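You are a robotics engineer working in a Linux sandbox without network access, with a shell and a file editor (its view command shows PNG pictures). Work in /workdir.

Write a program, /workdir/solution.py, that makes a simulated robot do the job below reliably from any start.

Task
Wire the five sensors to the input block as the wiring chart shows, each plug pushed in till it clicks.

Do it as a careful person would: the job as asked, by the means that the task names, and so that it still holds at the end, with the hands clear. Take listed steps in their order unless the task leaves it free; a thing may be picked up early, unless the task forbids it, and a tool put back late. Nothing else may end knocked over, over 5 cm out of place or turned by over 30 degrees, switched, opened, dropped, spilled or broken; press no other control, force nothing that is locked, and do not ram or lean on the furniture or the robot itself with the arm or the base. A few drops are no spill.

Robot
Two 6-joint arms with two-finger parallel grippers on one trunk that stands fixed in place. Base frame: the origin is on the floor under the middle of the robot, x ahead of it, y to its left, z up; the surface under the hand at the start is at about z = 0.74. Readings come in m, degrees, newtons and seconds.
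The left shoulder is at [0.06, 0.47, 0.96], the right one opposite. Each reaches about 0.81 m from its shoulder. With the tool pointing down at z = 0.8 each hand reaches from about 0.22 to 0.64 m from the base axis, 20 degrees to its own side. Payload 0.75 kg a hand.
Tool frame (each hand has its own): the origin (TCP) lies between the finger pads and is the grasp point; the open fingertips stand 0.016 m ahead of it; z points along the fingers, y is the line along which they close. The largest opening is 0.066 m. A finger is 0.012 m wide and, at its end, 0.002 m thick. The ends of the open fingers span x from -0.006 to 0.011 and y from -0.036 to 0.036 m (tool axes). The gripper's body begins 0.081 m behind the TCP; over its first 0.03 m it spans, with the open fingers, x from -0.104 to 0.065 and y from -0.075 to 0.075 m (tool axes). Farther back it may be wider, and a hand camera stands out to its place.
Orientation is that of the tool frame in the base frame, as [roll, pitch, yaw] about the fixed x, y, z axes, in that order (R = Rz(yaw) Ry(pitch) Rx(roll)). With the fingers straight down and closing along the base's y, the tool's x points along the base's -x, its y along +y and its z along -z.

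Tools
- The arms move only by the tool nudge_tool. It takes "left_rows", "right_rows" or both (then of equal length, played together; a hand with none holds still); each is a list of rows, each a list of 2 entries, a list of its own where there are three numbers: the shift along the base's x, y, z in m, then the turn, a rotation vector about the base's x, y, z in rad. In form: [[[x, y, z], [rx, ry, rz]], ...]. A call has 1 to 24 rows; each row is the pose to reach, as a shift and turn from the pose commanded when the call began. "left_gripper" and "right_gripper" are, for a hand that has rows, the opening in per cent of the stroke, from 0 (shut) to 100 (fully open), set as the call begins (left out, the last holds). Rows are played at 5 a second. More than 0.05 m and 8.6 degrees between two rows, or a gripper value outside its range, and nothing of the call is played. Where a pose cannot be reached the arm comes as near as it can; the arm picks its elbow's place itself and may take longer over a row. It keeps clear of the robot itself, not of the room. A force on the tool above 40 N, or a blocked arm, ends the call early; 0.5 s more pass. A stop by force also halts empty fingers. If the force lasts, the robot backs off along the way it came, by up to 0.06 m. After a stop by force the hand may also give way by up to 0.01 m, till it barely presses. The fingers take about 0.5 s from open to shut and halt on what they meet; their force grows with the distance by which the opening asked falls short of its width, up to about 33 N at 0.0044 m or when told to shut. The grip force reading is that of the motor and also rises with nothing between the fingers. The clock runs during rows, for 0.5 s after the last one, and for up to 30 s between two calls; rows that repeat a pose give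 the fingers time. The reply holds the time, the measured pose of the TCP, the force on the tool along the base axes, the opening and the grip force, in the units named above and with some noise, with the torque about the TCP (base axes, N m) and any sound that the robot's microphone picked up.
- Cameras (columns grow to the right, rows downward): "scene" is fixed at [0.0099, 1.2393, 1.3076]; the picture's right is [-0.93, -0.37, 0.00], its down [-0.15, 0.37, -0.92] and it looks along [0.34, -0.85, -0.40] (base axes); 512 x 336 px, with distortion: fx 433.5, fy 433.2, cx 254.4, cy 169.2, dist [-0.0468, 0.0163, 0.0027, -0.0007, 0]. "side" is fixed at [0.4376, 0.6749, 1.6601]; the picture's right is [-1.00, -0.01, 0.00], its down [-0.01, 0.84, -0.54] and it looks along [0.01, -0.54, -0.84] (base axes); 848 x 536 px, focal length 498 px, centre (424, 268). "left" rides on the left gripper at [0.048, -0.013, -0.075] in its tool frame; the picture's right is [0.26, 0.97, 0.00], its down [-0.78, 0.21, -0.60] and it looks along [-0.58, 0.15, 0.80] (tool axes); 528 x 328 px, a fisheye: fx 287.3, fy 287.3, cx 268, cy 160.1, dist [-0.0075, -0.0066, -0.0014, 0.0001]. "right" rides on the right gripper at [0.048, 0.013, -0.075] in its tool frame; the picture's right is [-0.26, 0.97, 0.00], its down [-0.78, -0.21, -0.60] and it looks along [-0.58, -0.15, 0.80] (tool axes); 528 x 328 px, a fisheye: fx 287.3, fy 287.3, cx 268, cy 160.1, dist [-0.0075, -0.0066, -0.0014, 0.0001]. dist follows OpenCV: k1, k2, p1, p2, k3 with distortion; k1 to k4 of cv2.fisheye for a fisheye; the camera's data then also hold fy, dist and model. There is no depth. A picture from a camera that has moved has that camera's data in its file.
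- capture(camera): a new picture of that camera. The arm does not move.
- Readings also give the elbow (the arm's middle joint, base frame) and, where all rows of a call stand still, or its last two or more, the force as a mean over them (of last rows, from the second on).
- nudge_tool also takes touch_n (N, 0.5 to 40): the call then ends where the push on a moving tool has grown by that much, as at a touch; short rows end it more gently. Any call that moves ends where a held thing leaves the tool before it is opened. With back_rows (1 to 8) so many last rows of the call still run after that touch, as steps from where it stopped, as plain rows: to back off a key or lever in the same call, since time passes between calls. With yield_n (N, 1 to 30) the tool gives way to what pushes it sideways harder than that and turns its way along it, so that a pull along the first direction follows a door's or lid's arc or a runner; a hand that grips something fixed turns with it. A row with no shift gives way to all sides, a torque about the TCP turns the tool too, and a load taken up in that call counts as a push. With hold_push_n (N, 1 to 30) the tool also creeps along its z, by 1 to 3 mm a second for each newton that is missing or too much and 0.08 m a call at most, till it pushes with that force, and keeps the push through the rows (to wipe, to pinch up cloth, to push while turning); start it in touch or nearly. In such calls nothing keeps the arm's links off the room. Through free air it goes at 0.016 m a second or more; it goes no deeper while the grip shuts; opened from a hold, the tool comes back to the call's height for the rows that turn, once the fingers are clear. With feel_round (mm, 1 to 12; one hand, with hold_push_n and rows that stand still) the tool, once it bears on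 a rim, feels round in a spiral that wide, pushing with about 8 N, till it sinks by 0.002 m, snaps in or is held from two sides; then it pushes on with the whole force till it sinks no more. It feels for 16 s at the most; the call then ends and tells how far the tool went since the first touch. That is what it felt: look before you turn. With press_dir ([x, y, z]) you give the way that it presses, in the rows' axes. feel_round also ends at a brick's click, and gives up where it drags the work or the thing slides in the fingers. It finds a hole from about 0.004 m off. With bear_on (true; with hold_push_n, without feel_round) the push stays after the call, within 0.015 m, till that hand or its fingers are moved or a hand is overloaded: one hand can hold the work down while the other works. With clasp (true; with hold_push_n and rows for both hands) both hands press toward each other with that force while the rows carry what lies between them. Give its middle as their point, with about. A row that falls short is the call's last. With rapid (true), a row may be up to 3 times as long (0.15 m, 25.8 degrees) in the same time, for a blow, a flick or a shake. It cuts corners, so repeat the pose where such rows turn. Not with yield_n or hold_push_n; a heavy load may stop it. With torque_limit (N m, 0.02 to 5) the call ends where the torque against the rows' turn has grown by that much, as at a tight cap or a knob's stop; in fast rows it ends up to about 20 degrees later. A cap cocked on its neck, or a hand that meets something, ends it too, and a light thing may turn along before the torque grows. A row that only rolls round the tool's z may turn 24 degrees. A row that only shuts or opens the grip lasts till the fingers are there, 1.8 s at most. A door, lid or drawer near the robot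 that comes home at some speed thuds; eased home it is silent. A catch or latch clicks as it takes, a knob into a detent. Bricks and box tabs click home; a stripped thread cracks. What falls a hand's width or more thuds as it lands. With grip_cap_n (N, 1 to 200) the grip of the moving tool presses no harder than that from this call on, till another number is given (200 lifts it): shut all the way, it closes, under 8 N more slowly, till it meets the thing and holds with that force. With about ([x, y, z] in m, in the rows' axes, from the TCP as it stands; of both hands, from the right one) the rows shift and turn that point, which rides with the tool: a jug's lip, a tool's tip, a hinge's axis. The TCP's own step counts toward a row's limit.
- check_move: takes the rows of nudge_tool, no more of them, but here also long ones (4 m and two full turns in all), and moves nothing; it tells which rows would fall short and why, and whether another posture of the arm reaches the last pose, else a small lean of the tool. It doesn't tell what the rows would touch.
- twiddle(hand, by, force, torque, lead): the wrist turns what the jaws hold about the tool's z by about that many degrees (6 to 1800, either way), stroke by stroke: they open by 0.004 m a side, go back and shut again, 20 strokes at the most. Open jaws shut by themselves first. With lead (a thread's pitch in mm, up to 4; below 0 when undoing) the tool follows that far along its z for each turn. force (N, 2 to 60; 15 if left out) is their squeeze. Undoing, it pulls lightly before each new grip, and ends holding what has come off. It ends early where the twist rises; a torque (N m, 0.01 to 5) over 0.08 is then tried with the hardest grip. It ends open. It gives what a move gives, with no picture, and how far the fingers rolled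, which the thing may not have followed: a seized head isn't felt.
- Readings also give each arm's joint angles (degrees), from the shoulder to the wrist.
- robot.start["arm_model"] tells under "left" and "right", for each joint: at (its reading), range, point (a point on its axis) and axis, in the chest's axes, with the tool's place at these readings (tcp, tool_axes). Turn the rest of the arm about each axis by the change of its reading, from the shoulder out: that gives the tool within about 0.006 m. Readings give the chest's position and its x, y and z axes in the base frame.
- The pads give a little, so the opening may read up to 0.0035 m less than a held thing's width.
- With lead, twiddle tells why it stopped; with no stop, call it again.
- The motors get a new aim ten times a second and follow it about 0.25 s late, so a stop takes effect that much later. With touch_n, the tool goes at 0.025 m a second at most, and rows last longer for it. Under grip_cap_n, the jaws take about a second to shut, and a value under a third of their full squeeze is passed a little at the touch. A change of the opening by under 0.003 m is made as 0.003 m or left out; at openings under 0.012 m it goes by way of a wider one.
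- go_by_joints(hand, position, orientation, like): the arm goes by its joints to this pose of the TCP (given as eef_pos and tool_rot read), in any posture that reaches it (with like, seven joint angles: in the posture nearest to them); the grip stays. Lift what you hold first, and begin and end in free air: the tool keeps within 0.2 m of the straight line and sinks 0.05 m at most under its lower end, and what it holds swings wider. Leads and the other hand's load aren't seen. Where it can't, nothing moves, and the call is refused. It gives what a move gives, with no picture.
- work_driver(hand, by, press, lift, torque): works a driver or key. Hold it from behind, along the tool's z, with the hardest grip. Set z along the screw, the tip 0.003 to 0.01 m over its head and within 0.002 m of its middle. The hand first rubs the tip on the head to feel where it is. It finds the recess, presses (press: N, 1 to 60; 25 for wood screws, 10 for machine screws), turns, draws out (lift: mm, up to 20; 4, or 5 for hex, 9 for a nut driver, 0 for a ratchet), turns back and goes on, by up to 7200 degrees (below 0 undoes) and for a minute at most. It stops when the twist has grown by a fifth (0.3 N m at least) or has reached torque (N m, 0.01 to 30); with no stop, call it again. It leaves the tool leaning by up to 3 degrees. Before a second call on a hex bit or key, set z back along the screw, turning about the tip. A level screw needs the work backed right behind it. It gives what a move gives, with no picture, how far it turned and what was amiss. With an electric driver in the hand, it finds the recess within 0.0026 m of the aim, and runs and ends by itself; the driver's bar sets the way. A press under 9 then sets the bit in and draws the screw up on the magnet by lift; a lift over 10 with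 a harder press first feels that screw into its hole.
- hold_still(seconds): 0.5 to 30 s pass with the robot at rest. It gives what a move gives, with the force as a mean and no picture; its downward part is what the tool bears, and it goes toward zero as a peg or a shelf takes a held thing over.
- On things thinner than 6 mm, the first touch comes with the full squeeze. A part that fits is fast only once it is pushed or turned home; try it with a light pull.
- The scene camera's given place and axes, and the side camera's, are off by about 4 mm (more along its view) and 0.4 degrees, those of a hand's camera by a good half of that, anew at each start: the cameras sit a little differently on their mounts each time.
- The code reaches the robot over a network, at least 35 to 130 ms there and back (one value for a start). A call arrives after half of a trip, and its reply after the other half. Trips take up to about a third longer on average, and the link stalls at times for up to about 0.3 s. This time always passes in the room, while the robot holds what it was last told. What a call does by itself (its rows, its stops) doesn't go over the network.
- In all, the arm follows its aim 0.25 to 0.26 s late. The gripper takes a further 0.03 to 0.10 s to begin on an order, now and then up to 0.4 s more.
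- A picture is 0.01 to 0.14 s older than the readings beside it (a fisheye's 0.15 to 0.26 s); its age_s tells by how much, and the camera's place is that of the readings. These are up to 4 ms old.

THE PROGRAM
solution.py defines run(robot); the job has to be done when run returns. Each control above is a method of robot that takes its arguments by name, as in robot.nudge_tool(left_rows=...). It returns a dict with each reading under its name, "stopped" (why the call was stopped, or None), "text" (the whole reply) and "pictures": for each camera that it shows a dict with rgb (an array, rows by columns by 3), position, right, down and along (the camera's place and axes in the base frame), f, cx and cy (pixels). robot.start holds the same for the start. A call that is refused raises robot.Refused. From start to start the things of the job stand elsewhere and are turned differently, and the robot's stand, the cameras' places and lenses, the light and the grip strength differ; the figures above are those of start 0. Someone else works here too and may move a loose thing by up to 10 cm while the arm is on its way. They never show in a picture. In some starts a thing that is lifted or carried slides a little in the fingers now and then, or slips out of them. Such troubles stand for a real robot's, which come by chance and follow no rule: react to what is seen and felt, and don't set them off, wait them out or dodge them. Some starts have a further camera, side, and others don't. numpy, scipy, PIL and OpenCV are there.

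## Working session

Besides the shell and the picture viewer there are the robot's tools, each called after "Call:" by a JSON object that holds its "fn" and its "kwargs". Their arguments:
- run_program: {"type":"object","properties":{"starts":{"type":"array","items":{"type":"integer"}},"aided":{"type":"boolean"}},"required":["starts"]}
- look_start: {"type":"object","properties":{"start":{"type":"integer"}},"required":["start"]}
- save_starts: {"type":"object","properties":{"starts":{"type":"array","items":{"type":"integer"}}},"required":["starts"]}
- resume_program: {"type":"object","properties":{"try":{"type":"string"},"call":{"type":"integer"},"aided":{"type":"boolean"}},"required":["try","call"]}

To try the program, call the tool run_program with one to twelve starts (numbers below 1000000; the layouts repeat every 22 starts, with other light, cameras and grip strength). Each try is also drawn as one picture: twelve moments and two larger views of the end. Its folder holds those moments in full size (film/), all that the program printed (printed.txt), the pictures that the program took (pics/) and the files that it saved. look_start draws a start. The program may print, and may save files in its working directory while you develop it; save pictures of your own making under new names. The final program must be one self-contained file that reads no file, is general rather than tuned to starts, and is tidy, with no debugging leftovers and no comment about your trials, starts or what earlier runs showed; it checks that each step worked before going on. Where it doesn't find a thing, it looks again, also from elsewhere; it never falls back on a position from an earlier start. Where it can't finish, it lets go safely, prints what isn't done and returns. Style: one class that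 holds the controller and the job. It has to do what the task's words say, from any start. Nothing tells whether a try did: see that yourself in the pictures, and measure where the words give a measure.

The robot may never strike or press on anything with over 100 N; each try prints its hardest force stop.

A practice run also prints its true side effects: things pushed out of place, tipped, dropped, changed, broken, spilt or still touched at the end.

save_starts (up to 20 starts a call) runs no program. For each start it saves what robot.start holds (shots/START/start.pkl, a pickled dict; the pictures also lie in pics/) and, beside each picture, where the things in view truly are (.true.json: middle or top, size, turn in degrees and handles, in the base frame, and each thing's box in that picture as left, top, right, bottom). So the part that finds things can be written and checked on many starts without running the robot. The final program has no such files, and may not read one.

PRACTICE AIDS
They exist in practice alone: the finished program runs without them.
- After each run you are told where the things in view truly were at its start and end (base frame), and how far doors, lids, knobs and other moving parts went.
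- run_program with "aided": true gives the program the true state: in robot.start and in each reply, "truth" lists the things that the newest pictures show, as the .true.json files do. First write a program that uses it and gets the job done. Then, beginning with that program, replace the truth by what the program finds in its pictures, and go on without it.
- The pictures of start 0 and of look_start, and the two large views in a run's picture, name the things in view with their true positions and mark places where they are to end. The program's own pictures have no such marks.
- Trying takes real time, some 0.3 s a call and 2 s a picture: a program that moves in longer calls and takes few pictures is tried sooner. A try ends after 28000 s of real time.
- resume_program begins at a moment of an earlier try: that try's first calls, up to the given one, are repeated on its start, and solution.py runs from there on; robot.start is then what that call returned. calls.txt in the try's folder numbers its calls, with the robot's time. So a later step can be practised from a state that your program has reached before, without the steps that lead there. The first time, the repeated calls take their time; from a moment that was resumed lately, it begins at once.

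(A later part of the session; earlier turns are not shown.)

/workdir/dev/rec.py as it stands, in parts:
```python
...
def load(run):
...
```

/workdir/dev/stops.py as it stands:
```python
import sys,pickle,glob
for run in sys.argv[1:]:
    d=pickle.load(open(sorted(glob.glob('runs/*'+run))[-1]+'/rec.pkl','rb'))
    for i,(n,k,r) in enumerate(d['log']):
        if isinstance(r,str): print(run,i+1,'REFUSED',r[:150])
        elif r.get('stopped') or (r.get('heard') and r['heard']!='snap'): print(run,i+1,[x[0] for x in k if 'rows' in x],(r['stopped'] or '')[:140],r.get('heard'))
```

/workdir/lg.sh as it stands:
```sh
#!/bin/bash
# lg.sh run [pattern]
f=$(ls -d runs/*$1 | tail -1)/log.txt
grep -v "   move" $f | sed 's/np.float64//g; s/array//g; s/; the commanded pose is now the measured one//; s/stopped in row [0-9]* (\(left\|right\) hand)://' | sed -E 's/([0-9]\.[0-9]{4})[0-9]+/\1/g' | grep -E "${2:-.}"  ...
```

Call:
{"fn": "run_program", "kwargs": {"starts": [14,18,2,3,4,7], "aided": true}}

```text
start 14: the program ran to its end; ended at 517 s after 362 calls; force stops 0; side effects: none; picture: runs/018_start14/film.png
truly, at the start (base frame, m): sensor lead middle [0.35, 0.008, 0.743]; sensor plug middle [0.335, 0.342, 0.747], turned 2.0 degrees; sensor plug middle [0.364, -0.327, 0.747], turned -177.0 degrees; sensor lead middle [0.376, 0.075, 0.743]; sensor plug middle [0.366, 0.41, 0.747], turned -178.0 degrees; sensor plug middle [0.387, -0.259, 0.747], turned -178.0 degrees; sensor lead middle [0.526, 0.109, 0.743]; sensor plug middle [0.527, 0.442, 0.747], turned -8.0 degrees; sensor plug middle [0.523, -0.226, 0.747], turned 179.0 degrees; sensor lead middle [0.45, 0.02, 0.743]; sensor plug middle [0.475, 0.354, 0.747], turned -4.0 degrees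; sensor plug middle [0.425, -0.313, 0.747], turned 176.0 degrees; sensor lead middle [0.495, 0.049, 0.743]; sensor plug middle [0.539, 0.371, 0.748], turned -57.0 degrees; sensor plug middle [0.504, -0.283, 0.747], turned 178.0 degrees
truly, at the end (base frame, m): sensor lead middle [0.445, 0.084, 0.765]; sensor plug middle [0.549, 0.347, 0.789], turned -56.0 degrees; sensor plug middle [0.55, -0.176, 0.789], turned -157.0 degrees; sensor lead middle [0.434, -0.008, 0.764]; sensor plug middle [0.549, 0.243, 0.789], turned -41.0 degrees; sensor plug middle [0.549, -0.26, 0.79], turned -121.0 degrees; sensor lead middle [0.434, 0.154, 0.757]; sensor plug middle [0.549, 0.399, 0.789], turned 86.0 degrees; sensor plug middle [0.55, -0.092, 0.79], turned 94.0 degrees; sensor lead middle [0.424, 0.029, 0.755]; sensor plug middle [0.548, 0.191, 0.789], turned -54.0 degrees; sensor plug middle [0.55, -0.134, 0.79], turned 109.0 degrees; sensor lead middle [0.441, 0.073, 0.764]; sensor plug middle [0.55, 0.295, 0.79], turned 89.0 degrees; sensor plug middle [0.55, -0.05, 0.79], turned -95.0 degrees

start 18: the program ran to its end; ended at 626 s after 430 calls; force stops 0; side effects: none; picture: runs/018_start18/film.png
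truly, at the start (base frame, m): sensor lead middle [0.4, -0.187, 0.743]; sensor plug middle [0.369, 0.146, 0.747], turned 5.0 degrees; sensor plug middle [0.431, -0.52, 0.747], turned -174.0 degrees; sensor lead middle [0.342, -0.064, 0.743]; sensor plug middle [0.334, 0.271, 0.747], turned -178.0 degrees; sensor plug middle [0.351, -0.398, 0.747], turned -178.0 degrees; sensor lead middle [0.523, 0.029, 0.743]; sensor plug middle [0.532, 0.362, 0.747], turned 175.0 degrees; sensor plug middle [0.522, -0.304, 0.747], turned -178.0 degrees; sensor lead middle [0.46, -0.06, 0.743]; sensor plug middle [0.463, 0.275, 0.747], turned -1.0 degrees; sensor plug middle [0.457, -0.395, 0.747], turned -180.0 degrees; sensor lead middle [0.537, -0.064, 0.744]; sensor plug middle [0.551, 0.269, 0.746], turned 178.0 degrees; sensor plug middle [0.537, -0.399, 0.746], turned 0.0 degrees
truly, at the end (base frame, m): sensor lead middle [0.414, -0.06, 0.757]; sensor plug middle [0.549, 0.091, 0.789], turned -45.0 degrees; sensor plug middle [0.549, -0.234, 0.789], turned -93.0 degrees; sensor lead middle [0.461, -0.028, 0.766]; sensor plug middle [0.549, 0.246, 0.79], turned 83.0 degrees; sensor plug middle [0.55, -0.276, 0.79], turned -119.0 degrees; sensor lead middle [0.491, 0.038, 0.766]; sensor plug middle [0.549, 0.298, 0.79], turned 91.0 degrees; sensor plug middle [0.548, -0.192, 0.79], turned 102.0 degrees; sensor lead middle [0.445, -0.106, 0.756]; sensor plug middle [0.549, 0.143, 0.789], turned 28.0 degrees; sensor plug middle [0.55, -0.36, 0.79], turned -110.0 degrees; sensor lead middle [0.503, -0.014, 0.761]; sensor plug middle [0.549, 0.195, 0.789], turned 85.0 degrees; sensor plug middle [0.549, -0.15, 0.79], turned 94.0 degrees
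[219] LAY DOWN right [ 0.378 -0.366  0.765]
[230] stray right [ 0.379 -0.367  0.747] [ 0.382 -0.375  0.747]

start 2: the program ran to its end; ended at 599 s after 390 calls; force stops 0; side effects: none; picture: runs/018_start2/film.png
truly, at the start (base frame, m): sensor lead middle [0.313, 0.132, 0.743]; sensor plug middle [0.298, 0.466, 0.747], turned 1.0 degrees; sensor plug middle [0.352, -0.198, 0.747], turned -162.0 degrees; sensor lead middle [0.345, 0.188, 0.743]; sensor plug middle [0.334, 0.522, 0.747], turned -177.0 degrees; sensor plug middle [0.357, -0.147, 0.747], turned -178.0 degrees; sensor lead middle [0.287, -0.01, 0.743]; sensor plug middle [0.278, 0.324, 0.746], turned -3.0 degrees; sensor plug middle [0.294, -0.344, 0.746], turned -179.0 degrees; sensor lead middle [0.391, 0.132, 0.743]; sensor plug middle [0.377, 0.466, 0.747], turned 2.0 degrees; sensor plug middle [0.404, -0.203, 0.747], turned -177.0 degrees; sensor lead middle [0.377, -0.001, 0.743]; sensor plug middle [0.358, 0.333, 0.747], turned -176.0 degrees; sensor plug middle [0.397, -0.336, 0.747], turned -176.0 degrees; wiring chart middle [0.728, 0.125, 0.873], turned -78.0 degrees
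truly, at the end (base frame, m): sensor lead middle [0.388, 0.051, 0.762]; sensor plug middle [0.5, 0.293, 0.79], turned -89.0 degrees; sensor plug middle [0.499, -0.21, 0.789], turned -111.0 degrees; sensor lead middle [0.357, 0.101, 0.756]; sensor plug middle [0.5, 0.241, 0.789], turned 80.0 degrees; sensor plug middle [0.5, -0.084, 0.79], turned -127.0 degrees; sensor lead middle [0.363, 0.144, 0.758]; sensor plug middle [0.499, 0.345, 0.789], turned -85.0 degrees; sensor plug middle [0.5, 0.0, 0.79], turned -91.0 degrees; sensor lead middle [0.399, 0.141, 0.758]; sensor plug middle [0.499, 0.396, 0.789], turned -57.0 degrees; sensor plug middle [0.5, -0.126, 0.79], turned -108.0 degrees; sensor lead middle [0.389, 0.192, 0.761]; sensor plug middle [0.499, 0.448, 0.789], turned 86.0 degrees; sensor plug middle [0.499, -0.042, 0.789], turned -107.0 degrees
[136] LAY DOWN right [ 0.337 -0.275  0.765]
[147] stray right [ 0.335 -0.277  0.747] [ 0.337 -0.289  0.747]

start 3: the program ran to its end; ended at 540 s after 369 calls; force stops 0; side effects: none; picture: runs/018_start3/film.png
truly, at the start (base frame, m): sensor lead middle [0.348, -0.031, 0.743]; sensor plug middle [0.339, 0.303, 0.747], turned 1.0 degrees; sensor plug middle [0.357, -0.366, 0.747], turned -177.0 degrees; sensor lead middle [0.386, 0.053, 0.743]; sensor plug middle [0.394, 0.387, 0.746], turned -178.0 degrees; sensor plug middle [0.386, -0.28, 0.746], turned 5.0 degrees; sensor lead middle [0.374, -0.032, 0.743]; sensor plug middle [0.374, 0.3, 0.747], turned -177.0 degrees; sensor plug middle [0.412, -0.361, 0.747], turned -175.0 degrees; sensor lead middle [0.463, -0.071, 0.743]; sensor plug middle [0.476, 0.264, 0.747], turned -3.0 degrees; sensor plug middle [0.449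, -0.405, 0.747], turned 178.0 degrees; sensor lead middle [0.508, -0.01, 0.743]; sensor plug middle [0.532, 0.324, 0.747], turned 177.0 degrees; sensor plug middle [0.485, -0.344, 0.747], turned 176.0 degrees
truly, at the end (base frame, m): sensor lead middle [0.445, -0.016, 0.766]; sensor plug middle [0.55, 0.247, 0.79], turned -58.0 degrees; sensor plug middle [0.549, -0.276, 0.789], turned 154.0 degrees; sensor lead middle [0.41, -0.036, 0.757]; sensor plug middle [0.55, 0.091, 0.79], turned 88.0 degrees; sensor plug middle [0.549, -0.234, 0.789], turned 96.0 degrees; sensor lead middle [0.436, -0.108, 0.763]; sensor plug middle [0.549, 0.143, 0.79], turned 88.0 degrees; sensor plug middle [0.549, -0.36, 0.789], turned 98.0 degrees; sensor lead middle [0.437, 0.051, 0.756]; sensor plug middle [0.55, 0.299, 0.79], turned -85.0 degrees; sensor plug middle [0.549, -0.192, 0.789], turned 157.0 degrees; sensor lead middle [0.406, 0.016, 0.757]; sensor plug middle [0.549, 0.195, 0.789], turned 85.0 degrees; sensor plug middle [0.55, -0.15, 0.79], turned -164.0 degrees
[338] NO CLICK right rim

start 4: the program ran to its end; ended at 561 s after 393 calls; force stops 0; side effects: none; picture: runs/018_start4/film.png
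truly, at the start (base frame, m): sensor lead middle [0.298, 0.085, 0.743]; sensor plug middle [0.299, 0.42, 0.747], turned 0.0 degrees; sensor plug middle [0.297, -0.249, 0.747], turned -179.0 degrees; sensor lead middle [0.343, 0.125, 0.743]; sensor plug middle [0.334, 0.46, 0.747], turned -178.0 degrees; sensor plug middle [0.354, -0.21, 0.747], turned -178.0 degrees; sensor lead middle [0.461, -0.032, 0.743]; sensor plug middle [0.476, 0.302, 0.747], turned 180.0 degrees; sensor plug middle [0.444, -0.367, 0.747], turned 177.0 degrees; sensor lead middle [0.397, 0.101, 0.744]; sensor plug middle [0.407, 0.43, 0.746], turned 2.0 degrees; sensor plug middle [0.436, -0.226, 0.748], turned -161.0 degrees; sensor lead middle [0.417, 0.035, 0.743]; sensor plug middle [0.442, 0.368, 0.746], turned 176.0 degrees; sensor plug middle [0.396, -0.295, 0.746], turned -16.0 degrees
truly, at the end (base frame, m): sensor lead middle [0.387, -0.01, 0.762]; sensor plug middle [0.5, 0.243, 0.79], turned -90.0 degrees; sensor plug middle [0.5, -0.26, 0.79], turned -121.0 degrees; sensor lead middle [0.35, 0.045, 0.756]; sensor plug middle [0.499, 0.192, 0.789], turned 83.0 degrees; sensor plug middle [0.5, -0.134, 0.79], turned -93.0 degrees; sensor lead middle [0.424, 0.103, 0.759]; sensor plug middle [0.5, 0.295, 0.79], turned 89.0 degrees; sensor plug middle [0.5, -0.05, 0.79], turned 95.0 degrees; sensor lead middle [0.393, 0.162, 0.757]; sensor plug middle [0.499, 0.399, 0.789], turned -85.0 degrees; sensor plug middle [0.5, -0.092, 0.79], turned -93.0 degrees; sensor lead middle [0.405, 0.077, 0.759]; sensor plug middle [0.499, 0.347, 0.79], turned 88.0 degrees; sensor plug middle [0.499, -0.176, 0.789], turned 98.0 degrees; wiring chart middle [0.708, 0.178, 0.873], turned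 -81.0 degrees
[149] NO CLICK left rim

start 7: the program ran to its end; ended at 587 s after 387 calls; force stops 0; side effects: none; picture: runs/018_start7/film.png
truly, at the start (base frame, m): sensor lead middle [0.305, 0.037, 0.743]; sensor plug middle [0.312, 0.371, 0.747], turned -1.0 degrees; sensor plug middle [0.298, -0.298, 0.747], turned 180.0 degrees; sensor lead middle [0.345, 0.169, 0.743]; sensor plug middle [0.35, 0.504, 0.747], turned 180.0 degrees; sensor plug middle [0.342, -0.166, 0.747], turned 179.0 degrees; sensor lead middle [0.487, 0.015, 0.743]; sensor plug middle [0.476, 0.347, 0.747], turned 2.0 degrees; sensor plug middle [0.478, -0.318, 0.747], turned -180.0 degrees; sensor lead middle [0.467, 0.163, 0.743]; sensor plug middle [0.465, 0.498, 0.747], turned -1.0 degrees; sensor plug middle [0.472, -0.171, 0.747], turned -178.0 degrees; sensor lead middle [0.45, 0.096, 0.743]; sensor plug middle [0.441, 0.431, 0.747], turned -177.0 degrees; sensor plug middle [0.46, -0.238, 0.747], turned -178.0 degrees
truly, at the end (base frame, m): sensor lead middle [0.387, 0.042, 0.76]; sensor plug middle [0.5, 0.293, 0.79], turned -89.0 degrees; sensor plug middle [0.5, -0.21, 0.79], turned -94.0 degrees; sensor lead middle [0.393, 0.139, 0.76]; sensor plug middle [0.499, 0.397, 0.79], turned 57.0 degrees; sensor plug middle [0.499, -0.125, 0.789], turned -128.0 degrees; sensor lead middle [0.396, 0.167, 0.763]; sensor plug middle [0.499, 0.344, 0.789], turned 89.0 degrees; sensor plug middle [0.5, 0.0, 0.79], turned -92.0 degrees; sensor lead middle [0.4, 0.11, 0.757]; sensor plug middle [0.499, 0.242, 0.79], turned 87.0 degrees; sensor plug middle [0.499, -0.084, 0.789], turned -144.0 degrees; sensor lead middle [0.39, 0.203, 0.758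]; sensor plug middle [0.499, 0.449, 0.79], turned 95.0 degrees; sensor plug middle [0.499, -0.042, 0.789], turned -110.0 degrees
```

Call:
{"fn": "run_program", "kwargs": {"starts": [52,54,55,56,59,60,61,63,64], "aided": false}}

```text
start 52: the program ran to its end; ended at 637 s after 414 calls; force stops 0; side effects: none; picture: runs/019_start52/film.png
truly, at the start (base frame, m): sensor lead middle [0.379, -0.041, 0.744]; sensor plug middle [0.367, 0.292, 0.746], turned 1.0 degrees; sensor plug middle [0.391, -0.374, 0.746], turned 176.0 degrees; sensor lead middle [0.383, 0.029, 0.745]; sensor plug middle [0.373, 0.363, 0.746], turned 1.0 degrees; sensor plug middle [0.433, -0.3, 0.746], turned -161.0 degrees; sensor lead middle [0.445, 0.021, 0.743]; sensor plug middle [0.417, 0.354, 0.746], turned 4.0 degrees; sensor plug middle [0.457, -0.31, 0.746], turned 172.0 degrees; sensor lead middle [0.457, 0.103, 0.744]; sensor plug middle [0.436, 0.436, 0.746], turned -177.0 degrees; sensor plug middle [0.493, -0.226, 0.746], turned 12.0 degrees; sensor lead middle [0.522, 0.036, 0.743]; sensor plug middle [0.518, 0.371, 0.747], turned -178.0 degrees; sensor plug middle [0.529, -0.299, 0.747], turned -179.0 degrees
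truly, at the end (base frame, m): sensor lead middle [0.44, -0.015, 0.758]; sensor plug middle [0.55, 0.243, 0.79], turned -87.0 degrees; sensor plug middle [0.55, -0.26, 0.789], turned -93.0 degrees; sensor lead middle [0.444, 0.086, 0.764]; sensor plug middle [0.55, 0.347, 0.79], turned -91.0 degrees; sensor plug middle [0.549, -0.176, 0.789], turned -84.0 degrees; sensor lead middle [0.441, 0.058, 0.765]; sensor plug middle [0.549, 0.191, 0.79], turned -90.0 degrees; sensor plug middle [0.549, -0.134, 0.789], turned -90.0 degrees; sensor lead middle [0.441, 0.151, 0.756]; sensor plug middle [0.549, 0.399, 0.789], turned 86.0 degrees; sensor plug middle [0.549, -0.092, 0.789], turned 95.0 degrees; sensor lead middle [0.488, 0.11, 0.758]; sensor plug middle [0.549, 0.295, 0.79], turned 87.0 degrees; sensor plug middle [0.55, -0.05, 0.79], turned 91.0 degrees

start 54: the program ran to its end; ended at 564 s after 388 calls; force stops 0; side effects: none; picture: runs/019_start54/film.png
truly, at the start (base frame, m): sensor lead middle [0.354, -0.117, 0.746]; sensor plug middle [0.317, 0.21, 0.746], turned 6.0 degrees; sensor plug middle [0.387, -0.439, 0.746], turned 166.0 degrees; sensor lead middle [0.354, 0.084, 0.744]; sensor plug middle [0.369, 0.418, 0.746], turned 178.0 degrees; sensor plug middle [0.347, -0.25, 0.746], turned 5.0 degrees; sensor lead middle [0.38, -0.042, 0.743]; sensor plug middle [0.392, 0.292, 0.747], turned 180.0 degrees; sensor plug middle [0.358, -0.375, 0.747], turned 178.0 degrees; sensor lead middle [0.426, 0.069, 0.743]; sensor plug middle [0.45, 0.403, 0.747], turned -4.0 degrees; sensor plug middle [0.401, -0.265, 0.747], turned 177.0 degrees; sensor lead middle [0.461, -0.104, 0.743]; sensor plug middle [0.446, 0.23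, 0.747], turned -177.0 degrees; sensor plug middle [0.477, -0.438, 0.747], turned -177.0 degrees
truly, at the end (base frame, m): sensor lead middle [0.387, -0.053, 0.758]; sensor plug middle [0.5, 0.141, 0.79], turned -88.0 degrees; sensor plug middle [0.499, -0.184, 0.789], turned -94.0 degrees; sensor lead middle [0.387, -0.059, 0.763]; sensor plug middle [0.499, 0.193, 0.79], turned 87.0 degrees; sensor plug middle [0.499, -0.31, 0.789], turned 99.0 degrees; sensor lead middle [0.368, 0.042, 0.755]; sensor plug middle [0.5, 0.245, 0.79], turned 61.0 degrees; sensor plug middle [0.5, -0.101, 0.79], turned -97.0 degrees; sensor lead middle [0.4, 0.036, 0.757]; sensor plug middle [0.5, 0.297, 0.79], turned 90.0 degrees; sensor plug middle [0.499, -0.226, 0.789], turned -141.0 degrees; sensor lead middle [0.389, 0.082, 0.759]; sensor plug middle [0.499, 0.348, 0.79], turned 97.0 degrees; sensor plug middle [0.499, -0.142, 0.789], turned -126.0 degrees

start 55: the program ran to its end; ended at 558 s after 369 calls; force stops 0; side effects: none; picture: runs/019_start55/film.png
truly, at the start (base frame, m): sensor lead middle [0.367, -0.043, 0.743]; sensor plug middle [0.352, 0.281, 0.747], turned -9.0 degrees; sensor plug middle [0.388, -0.367, 0.747], turned -26.0 degrees; sensor lead middle [0.362, -0.074, 0.744]; sensor plug middle [0.383, 0.26, 0.746], turned -5.0 degrees; sensor plug middle [0.343, -0.408, 0.746], turned 176.0 degrees; sensor lead middle [0.409, 0.046, 0.744]; sensor plug middle [0.421, 0.378, 0.746], turned -177.0 degrees; sensor plug middle [0.423, -0.285, 0.746], turned 3.0 degrees; sensor lead middle [0.417, 0.044, 0.743]; sensor plug middle [0.377, 0.371, 0.747], turned -171.0 degrees; sensor plug middle [0.462, -0.284, 0.747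], turned -175.0 degrees; sensor lead middle [0.513, 0.042, 0.743]; sensor plug middle [0.527, 0.376, 0.747], turned 179.0 degrees; sensor plug middle [0.499, -0.293, 0.747], turned 178.0 degrees
truly, at the end (base frame, m): sensor lead middle [0.436, -0.053, 0.76]; sensor plug middle [0.55, 0.193, 0.79], turned -83.0 degrees; sensor plug middle [0.549, -0.31, 0.789], turned 139.0 degrees; sensor lead middle [0.414, -0.02, 0.757]; sensor plug middle [0.55, 0.141, 0.79], turned -89.0 degrees; sensor plug middle [0.549, -0.184, 0.789], turned -94.0 degrees; sensor lead middle [0.446, 0.038, 0.759]; sensor plug middle [0.549, 0.297, 0.789], turned 83.0 degrees; sensor plug middle [0.548, -0.226, 0.79], turned 93.0 degrees; sensor lead middle [0.443, 0.099, 0.756]; sensor plug middle [0.55, 0.349, 0.79], turned -80.0 degrees; sensor plug middle [0.549, -0.142, 0.789], turned -151.0 degrees; sensor lead middle [0.476, 0.076, 0.758]; sensor plug middle [0.55, 0.245, 0.79], turned 86.0 degrees; sensor plug middle [0.549, -0.1, 0.789], turned -122.0 degrees

start 56: the program ran to its end; ended at 832 s after 562 calls; force stops 0; side effects: none; picture: runs/019_start56/film.png
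truly, at the start (base frame, m): sensor lead middle [0.316, 0.105, 0.743]; sensor plug middle [0.317, 0.44, 0.747], turned 0.0 degrees; sensor plug middle [0.315, -0.23, 0.747], turned 180.0 degrees; sensor lead middle [0.37, 0.165, 0.745]; sensor plug middle [0.372, 0.5, 0.747], turned 180.0 degrees; sensor plug middle [0.348, -0.167, 0.746], turned -13.0 degrees; sensor lead middle [0.335, 0.018, 0.745]; sensor plug middle [0.385, 0.347, 0.746], turned 167.0 degrees; sensor plug middle [0.328, -0.316, 0.746], turned -1.0 degrees; sensor lead middle [0.389, 0.055, 0.743]; sensor plug middle [0.419, 0.388, 0.747], turned -5.0 degrees; sensor plug middle [0.358, -0.279, 0.747], turned 176.0 degrees; sensor lead middle [0.443, 0.045, 0.743]; sensor plug middle [0.457, 0.38, 0.747], turned 179.0 degrees; sensor plug middle [0.431, -0.289, 0.747], turned 178.0 degrees
truly, at the end (base frame, m): sensor lead middle [0.4, 0.125, 0.765]; sensor plug middle [0.499, 0.397, 0.79], turned -91.0 degrees; sensor plug middle [0.499, -0.125, 0.79], turned -116.0 degrees; sensor lead middle [0.386, 0.114, 0.756]; sensor plug middle [0.498, 0.242, 0.79], turned 89.0 degrees; sensor plug middle [0.5, -0.084, 0.79], turned 90.0 degrees; sensor lead middle [0.387, 0.047, 0.764]; sensor plug middle [0.5, 0.293, 0.79], turned 91.0 degrees; sensor plug middle [0.5, -0.21, 0.789], turned 84.0 degrees; sensor lead middle [0.382, 0.202, 0.757]; sensor plug middle [0.499, 0.449, 0.789], turned -49.0 degrees; sensor plug middle [0.499, -0.041, 0.789], turned -152.0 degrees; sensor lead middle [0.373, 0.194, 0.759]; sensor plug middle [0.499, 0.346, 0.79], turned 84.0 degrees; sensor plug middle [0.499, 0.0, 0.789], turned -119.0 degrees
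[374] NO CLICK left rim
[385] NO CLICK left rim
[396] NO CLICK left rim
[407] NO CLICK left rim
[410] LAY DOWN left [0.334 0.462 0.765]
[428] stray left [0.394 0.396 0.747] None
[518] NO CLICK left rim

start 59: the program ran to its end; ended at 626 s after 416 calls; force stops 0; side effects: none; picture: runs/019_start59/film.png
truly, at the start (base frame, m): sensor lead middle [0.32, -0.047, 0.743]; sensor plug middle [0.312, 0.287, 0.746], turned 1.0 degrees; sensor plug middle [0.34, -0.38, 0.747], turned -160.0 degrees; sensor lead middle [0.392, 0.13, 0.743]; sensor plug middle [0.447, 0.457, 0.747], turned 171.0 degrees; sensor plug middle [0.353, -0.199, 0.747], turned -9.0 degrees; sensor lead middle [0.455, -0.084, 0.743]; sensor plug middle [0.48, 0.25, 0.747], turned 179.0 degrees; sensor plug middle [0.429, -0.418, 0.747], turned 176.0 degrees; sensor lead middle [0.419, 0.031, 0.743]; sensor plug middle [0.403, 0.363, 0.748], turned -156.0 degrees; sensor plug middle [0.414, -0.301, 0.747], turned 0.0 degrees; sensor lead middle [0.367, -0.144, 0.743]; sensor plug middle [0.449, 0.178, 0.747], turned -23.0 degrees; sensor plug middle [0.302, -0.471, 0.747], turned 169.0 degrees
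truly, at the end (base frame, m): sensor lead middle [0.393, -0.045, 0.761]; sensor plug middle [0.499, 0.193, 0.789], turned 83.0 degrees; sensor plug middle [0.499, -0.31, 0.789], turned 97.0 degrees; sensor lead middle [0.384, 0.034, 0.758]; sensor plug middle [0.499, 0.142, 0.789], turned -88.0 degrees; sensor plug middle [0.5, -0.184, 0.79], turned -99.0 degrees; sensor lead middle [0.374, 0.051, 0.759]; sensor plug middle [0.499, 0.246, 0.789], turned 83.0 degrees; sensor plug middle [0.5, -0.1, 0.79], turned -99.0 degrees; sensor lead middle [0.394, 0.04, 0.758]; sensor plug middle [0.499, 0.296, 0.789], turned -82.0 degrees; sensor plug middle [0.5, -0.226, 0.79], turned -93.0 degrees; sensor lead middle [0.394, 0.087, 0.758]; sensor plug middle [0.5, 0.349, 0.79], turned -86.0 degrees; sensor plug middle [0.499, -0.142, 0.789], turned -96.0 degrees
[236] NO CLICK left rim
[247] NO CLICK left rim

start 60: the program ran to its end; ended at 582 s after 393 calls; force stops 0; side effects: none; picture: runs/019_start60/film.png
truly, at the start (base frame, m): sensor lead middle [0.29, 0.097, 0.743]; sensor plug middle [0.295, 0.432, 0.747], turned -1.0 degrees; sensor plug middle [0.285, -0.238, 0.747], turned -180.0 degrees; sensor lead middle [0.364, -0.018, 0.743]; sensor plug middle [0.345, 0.316, 0.747], turned -176.0 degrees; sensor plug middle [0.383, -0.353, 0.747], turned -177.0 degrees; sensor lead middle [0.382, 0.098, 0.743]; sensor plug middle [0.373, 0.432, 0.747], turned -175.0 degrees; sensor plug middle [0.39, -0.237, 0.747], turned -178.0 degrees; sensor lead middle [0.446, 0.12, 0.743]; sensor plug middle [0.466, 0.454, 0.747], turned -4.0 degrees; sensor plug middle [0.425, -0.214, 0.747], turned 177.0 degrees; sensor lead middle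 [0.485, 0.023, 0.743]; sensor plug middle [0.474, 0.358, 0.747], turned -177.0 degrees; sensor plug middle [0.498, -0.311, 0.747], turned -178.0 degrees
truly, at the end (base frame, m): sensor lead middle [0.386, -0.008, 0.762]; sensor plug middle [0.499, 0.243, 0.79], turned -84.0 degrees; sensor plug middle [0.499, -0.26, 0.789], turned -98.0 degrees; sensor lead middle [0.348, 0.014, 0.756]; sensor plug middle [0.5, 0.191, 0.79], turned -27.0 degrees; sensor plug middle [0.5, -0.134, 0.79], turned -93.0 degrees; sensor lead middle [0.397, 0.087, 0.76]; sensor plug middle [0.499, 0.347, 0.789], turned -7.0 degrees; sensor plug middle [0.5, -0.176, 0.79], turned -113.0 degrees; sensor lead middle [0.397, 0.145, 0.756]; sensor plug middle [0.499, 0.399, 0.79], turned 87.0 degrees; sensor plug middle [0.5, -0.092, 0.79], turned -121.0 degrees; sensor lead middle [0.419, 0.119, 0.757]; sensor plug middle [0.5, 0.295, 0.79], turned 88.0 degrees; sensor plug middle [0.498, -0.05, 0.79], turned 93.0 degrees
[205] TROUBLE a plug slipped out of the right hand
[209] stray right [ 0.384 -0.313  0.816] [ 0.385 -0.332  0.747]

start 61: the program ran to its end; ended at 609 s after 402 calls; force stops 0; side effects: none; picture: runs/019_start61/film.png
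truly, at the start (base frame, m): sensor lead middle [0.248, 0.044, 0.743]; sensor plug middle [0.247, 0.379, 0.747], turned 0.0 degrees; sensor plug middle [0.249, -0.291, 0.747], turned -179.0 degrees; sensor lead middle [0.282, 0.121, 0.743]; sensor plug middle [0.289, 0.456, 0.747], turned 179.0 degrees; sensor plug middle [0.275, -0.214, 0.747], turned 179.0 degrees; sensor lead middle [0.337, -0.005, 0.743]; sensor plug middle [0.343, 0.329, 0.747], turned -178.0 degrees; sensor plug middle [0.331, -0.34, 0.747], turned 179.0 degrees; sensor lead middle [0.409, 0.152, 0.743]; sensor plug middle [0.436, 0.48, 0.746], turned -7.0 degrees; sensor plug middle [0.364, -0.168, 0.747], turned 159.0 degrees; sensor lead middle [0.401, 0.026, 0.745]; sensor plug middle [0.403, 0.356, 0.746], turned -8.0 degrees; sensor plug middle [0.368, -0.303, 0.746], turned 174.0 degrees
truly, at the end (base frame, m): sensor lead middle [0.335, -0.012, 0.761]; sensor plug middle [0.45, 0.243, 0.79], turned -88.0 degrees; sensor plug middle [0.45, -0.26, 0.79], turned -89.0 degrees; sensor lead middle [0.344, 0.092, 0.765]; sensor plug middle [0.45, 0.347, 0.79], turned -71.0 degrees; sensor plug middle [0.45, -0.176, 0.79], turned -91.0 degrees; sensor lead middle [0.334, 0.154, 0.757]; sensor plug middle [0.448, 0.399, 0.789], turned -83.0 degrees; sensor plug middle [0.449, -0.092, 0.789], turned -95.0 degrees; sensor lead middle [0.343, 0.098, 0.763]; sensor plug middle [0.449, 0.295, 0.79], turned -86.0 degrees; sensor plug middle [0.449, -0.051, 0.789], turned -93.0 degrees; sensor lead middle [0.34, 0.007, 0.758]; sensor plug middle [0.448, 0.191, 0.79], turned -88.0 degrees; sensor plug middle [0.45, -0.134, 0.79], turned -91.0 degrees
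[81] LAY DOWN right [ 0.283 -0.265  0.765]
[92] stray right [ 0.282 -0.268  0.747] [ 0.284 -0.274  0.747]

start 63: the program ran to its end; ended at 620 s after 404 calls; force stops 0; side effects: none; picture: runs/019_start63/film.png
truly, at the start (base frame, m): sensor lead middle [0.346, 0.044, 0.743]; sensor plug middle [0.341, 0.379, 0.747], turned 1.0 degrees; sensor plug middle [0.35, -0.29, 0.747], turned -178.0 degrees; sensor lead middle [0.389, 0.025, 0.743]; sensor plug middle [0.394, 0.36, 0.747], turned 180.0 degrees; sensor plug middle [0.385, -0.31, 0.747], turned 180.0 degrees; sensor lead middle [0.477, 0.063, 0.743]; sensor plug middle [0.503, 0.394, 0.746], turned 1.0 degrees; sensor plug middle [0.437, -0.268, 0.746], turned 175.0 degrees; sensor lead middle [0.488, 0.051, 0.744]; sensor plug middle [0.441, 0.37, 0.746], turned -7.0 degrees; sensor plug middle [0.533, -0.268, 0.747], turned 177.0 degrees; sensor lead middle [0.499, -0.032, 0.743]; sensor plug middle [0.516, 0.3, 0.747], turned -3.0 degrees; sensor plug middle [0.481, -0.365, 0.747], turned -173.0 degrees; wiring chart middle [0.723, 0.043, 0.873], turned -89.0 degrees
truly, at the end (base frame, m): sensor lead middle [0.448, 0.035, 0.76]; sensor plug middle [0.55, 0.297, 0.79], turned -59.0 degrees; sensor plug middle [0.55, -0.226, 0.79], turned -90.0 degrees; sensor lead middle [0.445, -0.043, 0.762]; sensor plug middle [0.55, 0.193, 0.79], turned -71.0 degrees; sensor plug middle [0.55, -0.31, 0.79], turned -81.0 degrees; sensor lead middle [0.435, 0.108, 0.756]; sensor plug middle [0.549, 0.349, 0.79], turned 87.0 degrees; sensor plug middle [0.549, -0.141, 0.789], turned -161.0 degrees; sensor lead middle [0.411, 0.03, 0.761]; sensor plug middle [0.55, 0.245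, 0.79], turned -88.0 degrees; sensor plug middle [0.549, -0.1, 0.789], turned -94.0 degrees; sensor lead middle [0.489, 0.0, 0.757]; sensor plug middle [0.55, 0.142, 0.79], turned 91.0 degrees; sensor plug middle [0.55, -0.184, 0.789], turned -168.0 degrees

start 64: the program ran to its end; ended at 601 s after 415 calls; force stops 0; side effects: none; picture: runs/019_start64/film.png
truly, at the start (base frame, m): sensor lead middle [0.489, 0.02, 0.743]; sensor plug middle [0.532, 0.347, 0.746], turned -9.0 degrees; sensor plug middle [0.433, -0.3, 0.747], turned -173.0 degrees; sensor lead middle [0.378, 0.05, 0.743]; sensor plug middle [0.387, 0.385, 0.747], turned 179.0 degrees; sensor plug middle [0.374, -0.285, 0.747], turned -179.0 degrees; sensor lead middle [0.409, 0.123, 0.744]; sensor plug middle [0.415, 0.456, 0.746], turned 177.0 degrees; sensor plug middle [0.484, -0.189, 0.747], turned 33.0 degrees; sensor lead middle [0.468, 0.183, 0.743]; sensor plug middle [0.458, 0.518, 0.747], turned 2.0 degrees; sensor plug middle [0.492, -0.15, 0.747], turned -171.0 degrees; sensor lead middle [0.519, 0.09, 0.744]; sensor plug middle [0.498, 0.403, 0.746], turned 161.0 degrees; sensor plug middle [0.529, -0.232, 0.746], turned 1.0 degrees
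truly, at the end (base frame, m): sensor lead middle [0.493, 0.116, 0.759]; sensor plug middle [0.549, 0.345, 0.79], turned -87.0 degrees; sensor plug middle [0.55, 0.0, 0.79], turned -88.0 degrees; sensor lead middle [0.437, 0.044, 0.764]; sensor plug middle [0.549, 0.293, 0.789], turned 84.0 degrees; sensor plug middle [0.549, -0.21, 0.789], turned 99.0 degrees; sensor lead middle [0.397, 0.097, 0.756]; sensor plug middle [0.55, 0.241, 0.79], turned -89.0 degrees; sensor plug middle [0.55, -0.084, 0.79], turned -91.0 degrees; sensor lead middle [0.447, 0.132, 0.76]; sensor plug middle [0.549, 0.397, 0.789], turned 27.0 degrees; sensor plug middle [0.548, -0.126, 0.791], turned 57.0 degrees; sensor lead middle [0.441, 0.201, 0.756]; sensor plug middle [0.549, 0.449, 0.79], turned 88.0 degrees; sensor plug middle [0.55, -0.042, 0.789], turned 96.0 degrees
[178] NO CLICK right rim
[189] NO CLICK right rim
[251] NO CLICK left rim
```

```bash
cd /workdir; cat dev/rec.py | head -50; python3 - <<'EOF'
import pickle
d=pickle.load(open('runs/018_start14/rec.pkl','rb'))
print([k for k in d['log'][100][2]])
for i,(n,k,r) in enumerate(d['log']):
    if n=='capture' and i>340:
        print(i,k,str(r.get('truth'))[:900]); break
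EOF
```

```text
"""Record / replay wrappers for development."""
import pickle, numpy as np, cv2, glob, traceback, time
def slim(r):
    r=dict(r); r['pictures']={c:dict(p,rgb=cv2.imencode('.png',p['rgb'])[1]) for c,p in (r.get('pictures') or {}).items()}; return r
class Rec:
    def __init__(s,robot): s.robot=robot; s.start=robot.start; s.Refused=robot.Refused; s.log=[]
    def __getattr__(s,name):
        def call(**kw):
            try: r=getattr(s.robot,name)(**kw)
            except s.Refused as e:
                s.log.append((name,kw,str(e))); print('REFUSED',name,e); raise
            s.log.append((name,kw,slim(r))); return r
        return call
    def save(s,extra=None): pickle.dump(dict(start=slim(s.start),log=s.log,extra=extra),open('rec.pkl','wb'))
class End(BaseException): pass
class Replay:
    class Refused(Exception): pass
    def __init__(s,run,stop=None):
        s.run=run; d=pickle.load(open(run+'/rec.pkl','rb')); s.start=d['start']; s.log=d['log']; s.extra=d['extra']; s.i=0; s.stop=stop or len(s.log)
    def __getattr__(s,name):
        def call(**kw):
            while s.i<s.stop and s.log[s.i][0]!=name:
                if name!='capture': return s.last
                s.i+=1
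            if s.i>=s.stop: raise End()
            n,k,r=s.log[s.i]; s.i+=1
            if isinstance(r,str): raise s.Refused(r)
            r=dict(r); r['pictures']={c:dict(p,rgb=cv2.imdecode(p['rgb'],1)) for c,p in r['pictures'].items()}
            if name!='capture': s.last=r
            return r
        return call

def load(run):
    "recorded run -> dict with views (Records with rgb, free)"
    from types import SimpleNamespace as R
    if not run.startswith('runs'): run=sorted(glob.glob('runs/'+(run if '_' in run else '*_start'+run)))[-1]
    d=pickle.load(open(run+'/rec.pkl','rb')); d['run']=run; d['arms']={a['name']:R(**a) for a in d['extra']['arms']}; d['views']=[]
    for i,n,v in d['extra']['views']:
        r=d['log'][i-1][2]
        d['views'].append(R(call=i,arm=n,truth=r.get('truth'),rgb=cv2.imdecode(r['pictures'][n]['rgb'],1).astype(np.float32),free=d['arms'][n].free,**v))
    return d
['stopped', 'text', 'time', 'left_eef_pos', 'left_tool_rot', 'left_ft_force', 'left_mean force', 'left_moment', 'left_finger_gap', 'left_grip_force', 'left_joint angles', 'left_elbow', 'right_eef_pos', 'right_tool_rot', 'right_ft_force', 'right_mean force', 'right_moment', 'right_finger_gap', 'right_grip_force', 'right_joint angles', 'right_elbow', "left joints allow a turn about the tool's z of", 'chest position', 'chest axes', 'truth', 'pictures']
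347 {'camera': 'left'} [{'name': 'sensor lead', 'centre': [0.445, 0.084, 0.765], 'corners': [[0.484, 0.332, 0.778], [0.454, -0.138, 0.776], [0.527, -0.176, 0.789], [0.527, 0.347, 0.788]], 'top_z': 0.789}, {'name': 'sensor plug', 'centre': [0.549, 0.347, 0.789], 'size': [0.014, 0.014, 0.05], 'yaw': -56.0, 'tilt': 92, 'foot_top_z': [0.781, 0.798]}, {'name': 'sensor plug', 'centre': [0.55, -0.176, 0.789], 'size': [0.014, 0.014, 0.05], 'yaw': -157.0, 'tilt': 92, 'foot_top_z': [0.782, 0.797]}, {'name': 'sensor lead', 'centre': [0.434, -0.008, 0.764], 'corners': [[0.462, 0.213, 0.772], [0.454, -0.223, 0.773], [0.526, -0.26, 0.789], [0.526, 0.243, 0.788]], 'top_z': 0.789}, {'name': 'sensor plug', 'centre': [0.549, 0.243, 0.789], 'size': [0.014, 0.014, 0.05], 'yaw': -41.0, 'tilt': 93, 'foot_top_z': [0.78, 0.798]}, {'name': 'sensor plug', 'centre': [0.549, -0.26, 0.79], 'size': [0.014, 0.014, 0.05], 'yaw': -121.0, 'til
```

```bash
cd /workdir && python3 - <<'EOF'
import pickle,numpy as np
for run in ('018_start14','018_start18','017_start0'):
    d=pickle.load(open(f'runs/{run}/rec.pkl','rb'))
    seen={}
    for i,(n,k,r) in enumerate(d['log']):
        for t in r.get('truth') or []:
            if t['name']=='sensor plug' and t['centre'][2]>0.786 and t['centre'][0]>0.54:
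                key=round(t['centre'][1]/0.01)
                key=next((q for q in seen if abs(q-key)<=1),key)
                v=(t['centre'][0],t['centre'][2],t.get('tilt'))
                l=seen.setdefault(key,[])
                if not l or l[-1][1]!=v: l.append((i,v))
    print(run)
    for k,l in seen.items(): print('  ',k,' '.join(f'{i}:{v[0]:.3f}/{v[2]}' for i,v in l[:9]))
EOF
./lg.sh 018_start14 "try|=====" 120
```

```text
018_start14
   29 80:0.541/88 82:0.544/91 83:0.545/91 84:0.547/91 85:0.550/90
   -5 92:0.542/91 93:0.544/91 94:0.545/91 95:0.547/91 96:0.550/91
   40 146:0.541/91 147:0.542/94 148:0.544/95 149:0.544/94 150:0.545/94 151:0.549/91 158:0.549/91 183:0.549/92
   -9 158:0.542/91 159:0.543/91 160:0.545/91 161:0.550/91
   19 208:0.541/90 209:0.541/90 210:0.544/93 211:0.545/93 212:0.548/93
   -13 219:0.541/90 220:0.544/90 221:0.545/90 222:0.548/90 223:0.550/90
   35 270:0.542/93 271:0.543/93 272:0.544/93 273:0.545/93 274:0.546/93 275:0.549/92
   -18 282:0.541/92 283:0.542/92 284:0.544/92 285:0.545/92 286:0.548/92 287:0.550/91 288:0.550/92
   24 329:0.541/90 331:0.545/93 332:0.549/93
   -26 339:0.542/90 340:0.544/90 341:0.545/91 342:0.549/91
018_start18
   19 87:0.541/89 89:0.544/94 90:0.545/93 91:0.548/93 92:0.549/93 144:0.549/92 387:0.549/91 394:0.549/92
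   -15 98:0.541/92 99:0.542/92 100:0.544/93 101:0.545/93 102:0.549/93 144:0.549/92 394:0.549/91 407:0.549/91
   30 152:0.542/94 153:0.544/94 154:0.545/94 155:0.546/94 156:0.549/94 157:0.549/93 387:0.549/91
   -19 163:0.542/89 164:0.543/89 165:0.544/89 166:0.545/89 167:0.548/90 386:0.548/91
   9 250:0.541/93 251:0.543/93 252:0.545/93 253:0.546/93 254:0.549/93 334:0.549/92
   -23 261:0.542/90 262:0.543/90 263:0.545/90 264:0.546/90 265:0.549/91 329:0.549/91 337:0.549/92
   25 320:0.542/92 321:0.544/92 322:0.546/92 323:0.550/92 386:0.549/91 387:0.549/90
   -28 330:0.542/91 331:0.543/91 332:0.544/91 333:0.545/91 334:0.547/91 335:0.550/90
   14 395:0.542/91 396:0.544/91 397:0.545/91 398:0.547/92 399:0.550/92 400:0.549/91 403:0.549/92
   -36 406:0.542/90 407:0.543/90 408:0.544/90 409:0.547/90 410:0.550/90
017_start0
   34 87:0.541/91 88:0.542/91 89:0.544/92 91:0.546/91 92:0.549/91
   0 99:0.542/91 100:0.544/92 101:0.545/92 102:0.548/92 103:0.550/92 104:0.550/91 151:0.549/91 176:0.549/90
   45 159:0.541/92 160:0.543/92 161:0.544/92 163:0.545/92 164:0.548/92 165:0.549/92
   -4 182:0.542/90 183:0.543/90 184:0.545/91 185:0.546/91 186:0.548/91 187:0.550/91 188:0.550/90
   24 250:0.542/93 251:0.543/93 252:0.545/93 253:0.548/92
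   -8 260:0.541/90 261:0.543/91 262:0.545/91 263:0.547/91 264:0.550/91
   40 319:0.541/89 321:0.544/93 322:0.545/93 323:0.549/94 330:0.549/93
   -12 330:0.542/91 331:0.544/91 332:0.545/91 333:0.548/91 334:0.548/91 373:0.548/92
   29 375:0.542/91 376:0.544/91 377:0.547/91 378:0.549/91
   -21 385:0.542/90 386:0.544/90 387:0.545/90 388:0.546/90 389:0.550/91
[35] ===== AIR 1
[87] try left [0. 0.] [ 0.1 -0.2 21.7] click 0.0155 26
[98] try right [0. 0.] [-0.4  0.1 22.4] click 0.0149 22
[100] ===== BEAM 2
[153] try left [0. 0.] [ 0.1 -1.2 22.1] click 0.0167 26
[163] try right [-0.2  0. ] [ 0.2 -0.4 23. ] click 0.0154 18
[165] ===== SPEED 3
[214] try left [ 0.  -0.2] [ 0.4 -0.6 21.8] click 0.0175 22
[225] try right [0. 0.] [ 0.6 -0.3 20.9] click 0.0143 22
[227] ===== GUARD 4
[277] try left [ 0.  -0.5] [ 0.3 -1.1 22.6] click 0.0159 26
[289] try right [ 0.  -0.2] [ 0.4 -0.6 22.6] click 0.0145 26
[291] ===== DISC 6
[334] try left [ 0.2 -0.5] [ 0.6 -0.3 20.8] click 0.0167 18
[344] try right [ 0.2 -0.2] [ 0.5 -0.1 22.3] click 0.0159 18
```

```bash
cd /workdir && P="=====|pick|lowest|deeper|place|tug|firm|try|LAY|MISSED|stray|TROUBLE|Not|Stop"; ./lg.sh 019_start56 "$P|survey" 170 | sed -n '/===== GUARD/,$p'; python3 dev/stops.py 019_start56 | cut -c1-140; ./lg.sh 019_start59 "try|firm|place" 120 | sed -n 9,26p;  ./lg.sh 019_start64 "try|firm|place" 120 | sed -n 7,24p
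```

```text
[237] ===== GUARD 4
[253] survey left [(0.317, 0.453, 90, (0.88)), (0.388, 0.359, 68, (0.75)), (0.492, 0.261, 175, (0.65))]
[253] survey right [(0.331, -0.313, -91, (0.93)), (0.318, -0.226, -91, (0.77)), (0.48, -0.068, 177, (0.66))]
[255] pick left (([0.3165, 0.4513, 0.747 ]), 89, (0.92)) (0.0, (0.0), (([89., 10.,  0.]), (0.024)))
[261]   lowest -0.0006 gap 0.0126 [-2. -1. 17.]
[262]   place [-0.2 -2.1 10.2] ends [-0.2 -1.4]
[268] survey right [(0.331, -0.313, -91, (0.93)), (0.317, -0.201, -88, (0.78)), (0.48, -0.068, 178, (0.68))]
[268] tug [((0.0256), (0.678))]
[273] survey right [(0.331, -0.313, -90, (0.93)), (0.314, -0.168, -86, (0.82))]
[273] tug [((0.0323), (0.677))]
[278] survey right [(0.331, -0.313, -90, (0.92)), (0.31, -0.133, -87, (0.87))]
[278] tug [((0.0355), (0.675))]
[280] pick right (([ 0.31  , -0.1333,  0.747 ]), -87, (0.88)) ((1.24), (0.0), (([-87.,  10.,   0.]), (0.0205)))
[286]   lowest -0.0015 gap 0.0126 [ 1.  3. 10.]
[287]   place [-7.   1.8 11.6] ends [0.5 0.1]
[294] firm left [-0.2  0.4] 0.0126
[295] firm right [-0.2  0.1] 0.0126
[305] try left [0.2 0. ] [ 0.5 -0.3 22.6] click 0.0158 26
[316] try right [0.  0.2] [-0.4 -0.3 21.3] click 0.0148 22
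[318] ===== DISC 6
[334] survey left [(0.388, 0.358, 68, (0.71)), (0.491, 0.262, 175, (0.66))]
[334] survey right [(0.331, -0.313, -90, (0.93)), (0.48, -0.068, 177, (0.66))]
[336] pick left (([0.3873, 0.3584, 0.747 ]), 68, (0.74)) ((3.52), (0.0), (([68., 10.,  0.]), (0.0187)))
[342]   lowest 0.002 gap 0.014 [-0. -1. 21.]
[343]   place [-0.7  4.8 11.6] ends [ 0.4 -5.8]
[349] survey right [(0.329, -0.287, -91, (0.94)), (0.479, -0.067, 176, (0.65))]
[349] tug [((0.0258), (0.674))]
[351] pick right (([ 0.3289, -0.2879,  0.747 ]), -92, (0.95)) (0.0, (0.0), (([-92.,  10.,   0.]), (0.024)))
[357]   lowest -0.0007 gap 0.0118 [-9. -6. 12.]
[358]   place [-0.8  1.1 10.7] ends [-0.4 -1.4]
[365] firm left [-0.3  0. ] 0.0134
[366] firm right [0.2 0.2] 0.0118
[374] try left [0.2 0. ] [ 0.3 -0.6 28.3] rim 0.0261 18
[377] firm left [-1.5  0. ] 0.0129
[385] try left [0.2 0.5] [-0.7  0.4 28.2] rim 0.026 18
[388] firm left [-1.7  0. ] 0.0129
[396] try left [1.  0.5] [-1.   0.1 28.3] rim 0.0261 18
[399] firm left [-1.8  0. ] 0.0126
[407] try left [1.2 0.2] [ 0.1 -0.2 28.5] rim 0.0261 18
[410] firm left [-2.3  0. ] 0.0123
[410] LAY DOWN left [0.334 0.462 0.765]
[428] survey left [(0.492, 0.261, 175, (0.66))]
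[428] stray left [0.394 0.396 0.747] None
[443] survey left [(0.491, 0.261, 174, (0.65))]
[456] survey left [(0.492, 0.261, 175, (0.66))]
[456] tug []
[469] survey left []
[469] tug []
[482] survey left [(0.376, 0.388, 87, (0.75))]
[482] tug []
[493] survey left [(0.365, 0.359, 90, (0.76)), (0.492, 0.261, 175, (0.67))]
[493] tug [((0.0296), (0.679))]
[495] pick left (([0.365 , 0.3591, 0.747 ]), 92, (0.71)) ((4.32), (0.0), (([92., 10.,  0.]), (0.017)))
[501]   lowest 0.002 gap 0.0118 [-0.  1. 19.]
[502]   place [-6.6  2.5 12. ] ends [-2.6 -5.1]
[509] firm left [-0.   0.4] 0.0118
[510] firm right [-0.1  0.2] 0.0118
[518] try left [0.8 0.2] [ 0.9 -0.2 27.9] rim 0.0269 18
[521] firm left [-0.   0.2] 0.0118
[532] try left [0.5 1. ] [ 0.6  0.6 22.3] click 0.0144 30
[544] try right [0.  0.2] [-0.1 -0.5 23. ] click 0.0145 26
019_start56 412 ['l', 'r'] stopped in row 15 (left hand): the force on the tool changed by as much as was asked; the commanded pose now lies
[154] firm left [-0.1 -0.4] 0.012
[155] firm right [-0.2  0.4] 0.0118
[165] try left [ 0.  -0.2] [-0.3 -1.1 22.6] click 0.015 26
[176] try right [0. 0.] [-0.2  0.  21.4] click 0.0148 22
[195]   place [-1.6  0.4 10.7] ends [-0.2 -1.6]
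[220]   place [-0.5 -0.5 10.5] ends [-0.4 -1. ]
[227] firm left [-0.2  0.1] 0.0118
[228] firm right [-0.2 -0.2] 0.0125
[236] try left [ 0.  -0.5] [ 0.6 -0.4 28.2] rim 0.0254 18
[239] firm left [-0.2  0.1] 0.0118
[247] try left [-0.8 -0.5] [-0.4 -1.  29.2] rim 0.0248 18
[250] firm left [-1.2  0.1] 0.0118
[260] try left [-0.8  0.8] [-0.8 -0.5 21.9] click 0.0161 26
[270] try right [0. 0.] [-0.1  1.5 22.3] click 0.0142 18
[289]   place [-0.5 -2.8 10.5] ends [ 0.1 -0.4]
[309]   place [3.8 0.7 9.7] ends [-1.1 -2.9]
[316] firm left [-0.3 -0. ] 0.0118
[317] firm right [0.2 0.3] 0.0118
[128]   place [-0.2  1.7 12.4] ends [1.7 1.5]
[150]   place [-0.8  0.3 10.5] ends [-0.  -0.7]
[157] firm left [-0. -0.] 0.0118
[158] firm right [-0.3 -0.2] 0.0118
[168] try left [ 0.  -0.5] [ 0.4 -1.4 20.7] click 0.0147 26
[178] try right [ 0.  -0.5] [ 1.4 -2.5 29.5] rim 0.0245 18
[181] firm right [-0.6 -0.2] 0.0118
[189] try right [-0.2 -0.2] [-2.7  1.3 28. ] rim 0.0242 18
[192] firm right [-0.8 -0.2] 0.0118
[201] try right [ 0.  -0.2] [-0.1 -0.1 22. ] click 0.015 22
[220]   place [ 1.1 -1.5 10.6] ends [2.2 2. ]
[235]   place [-0.3 -1.5 10. ] ends [ 0.2 -0.5]
[242] firm left [0. 0.] 0.0118
[243] firm right [-0.3 -0.2] 0.0118
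[251] try left [ 0.  -0.8] [-0.3 -1.2 27.7] rim 0.0251 18
[254] firm left [-0.7 -0.5] 0.0118
[265] try left [ 0.8 -0.2] [ 0.4 -0.4 22.7] click 0.0122 30
[278] try right [ 0.  -0.2] [-0.2 -1.3 21.4] click 0.0139 30
```

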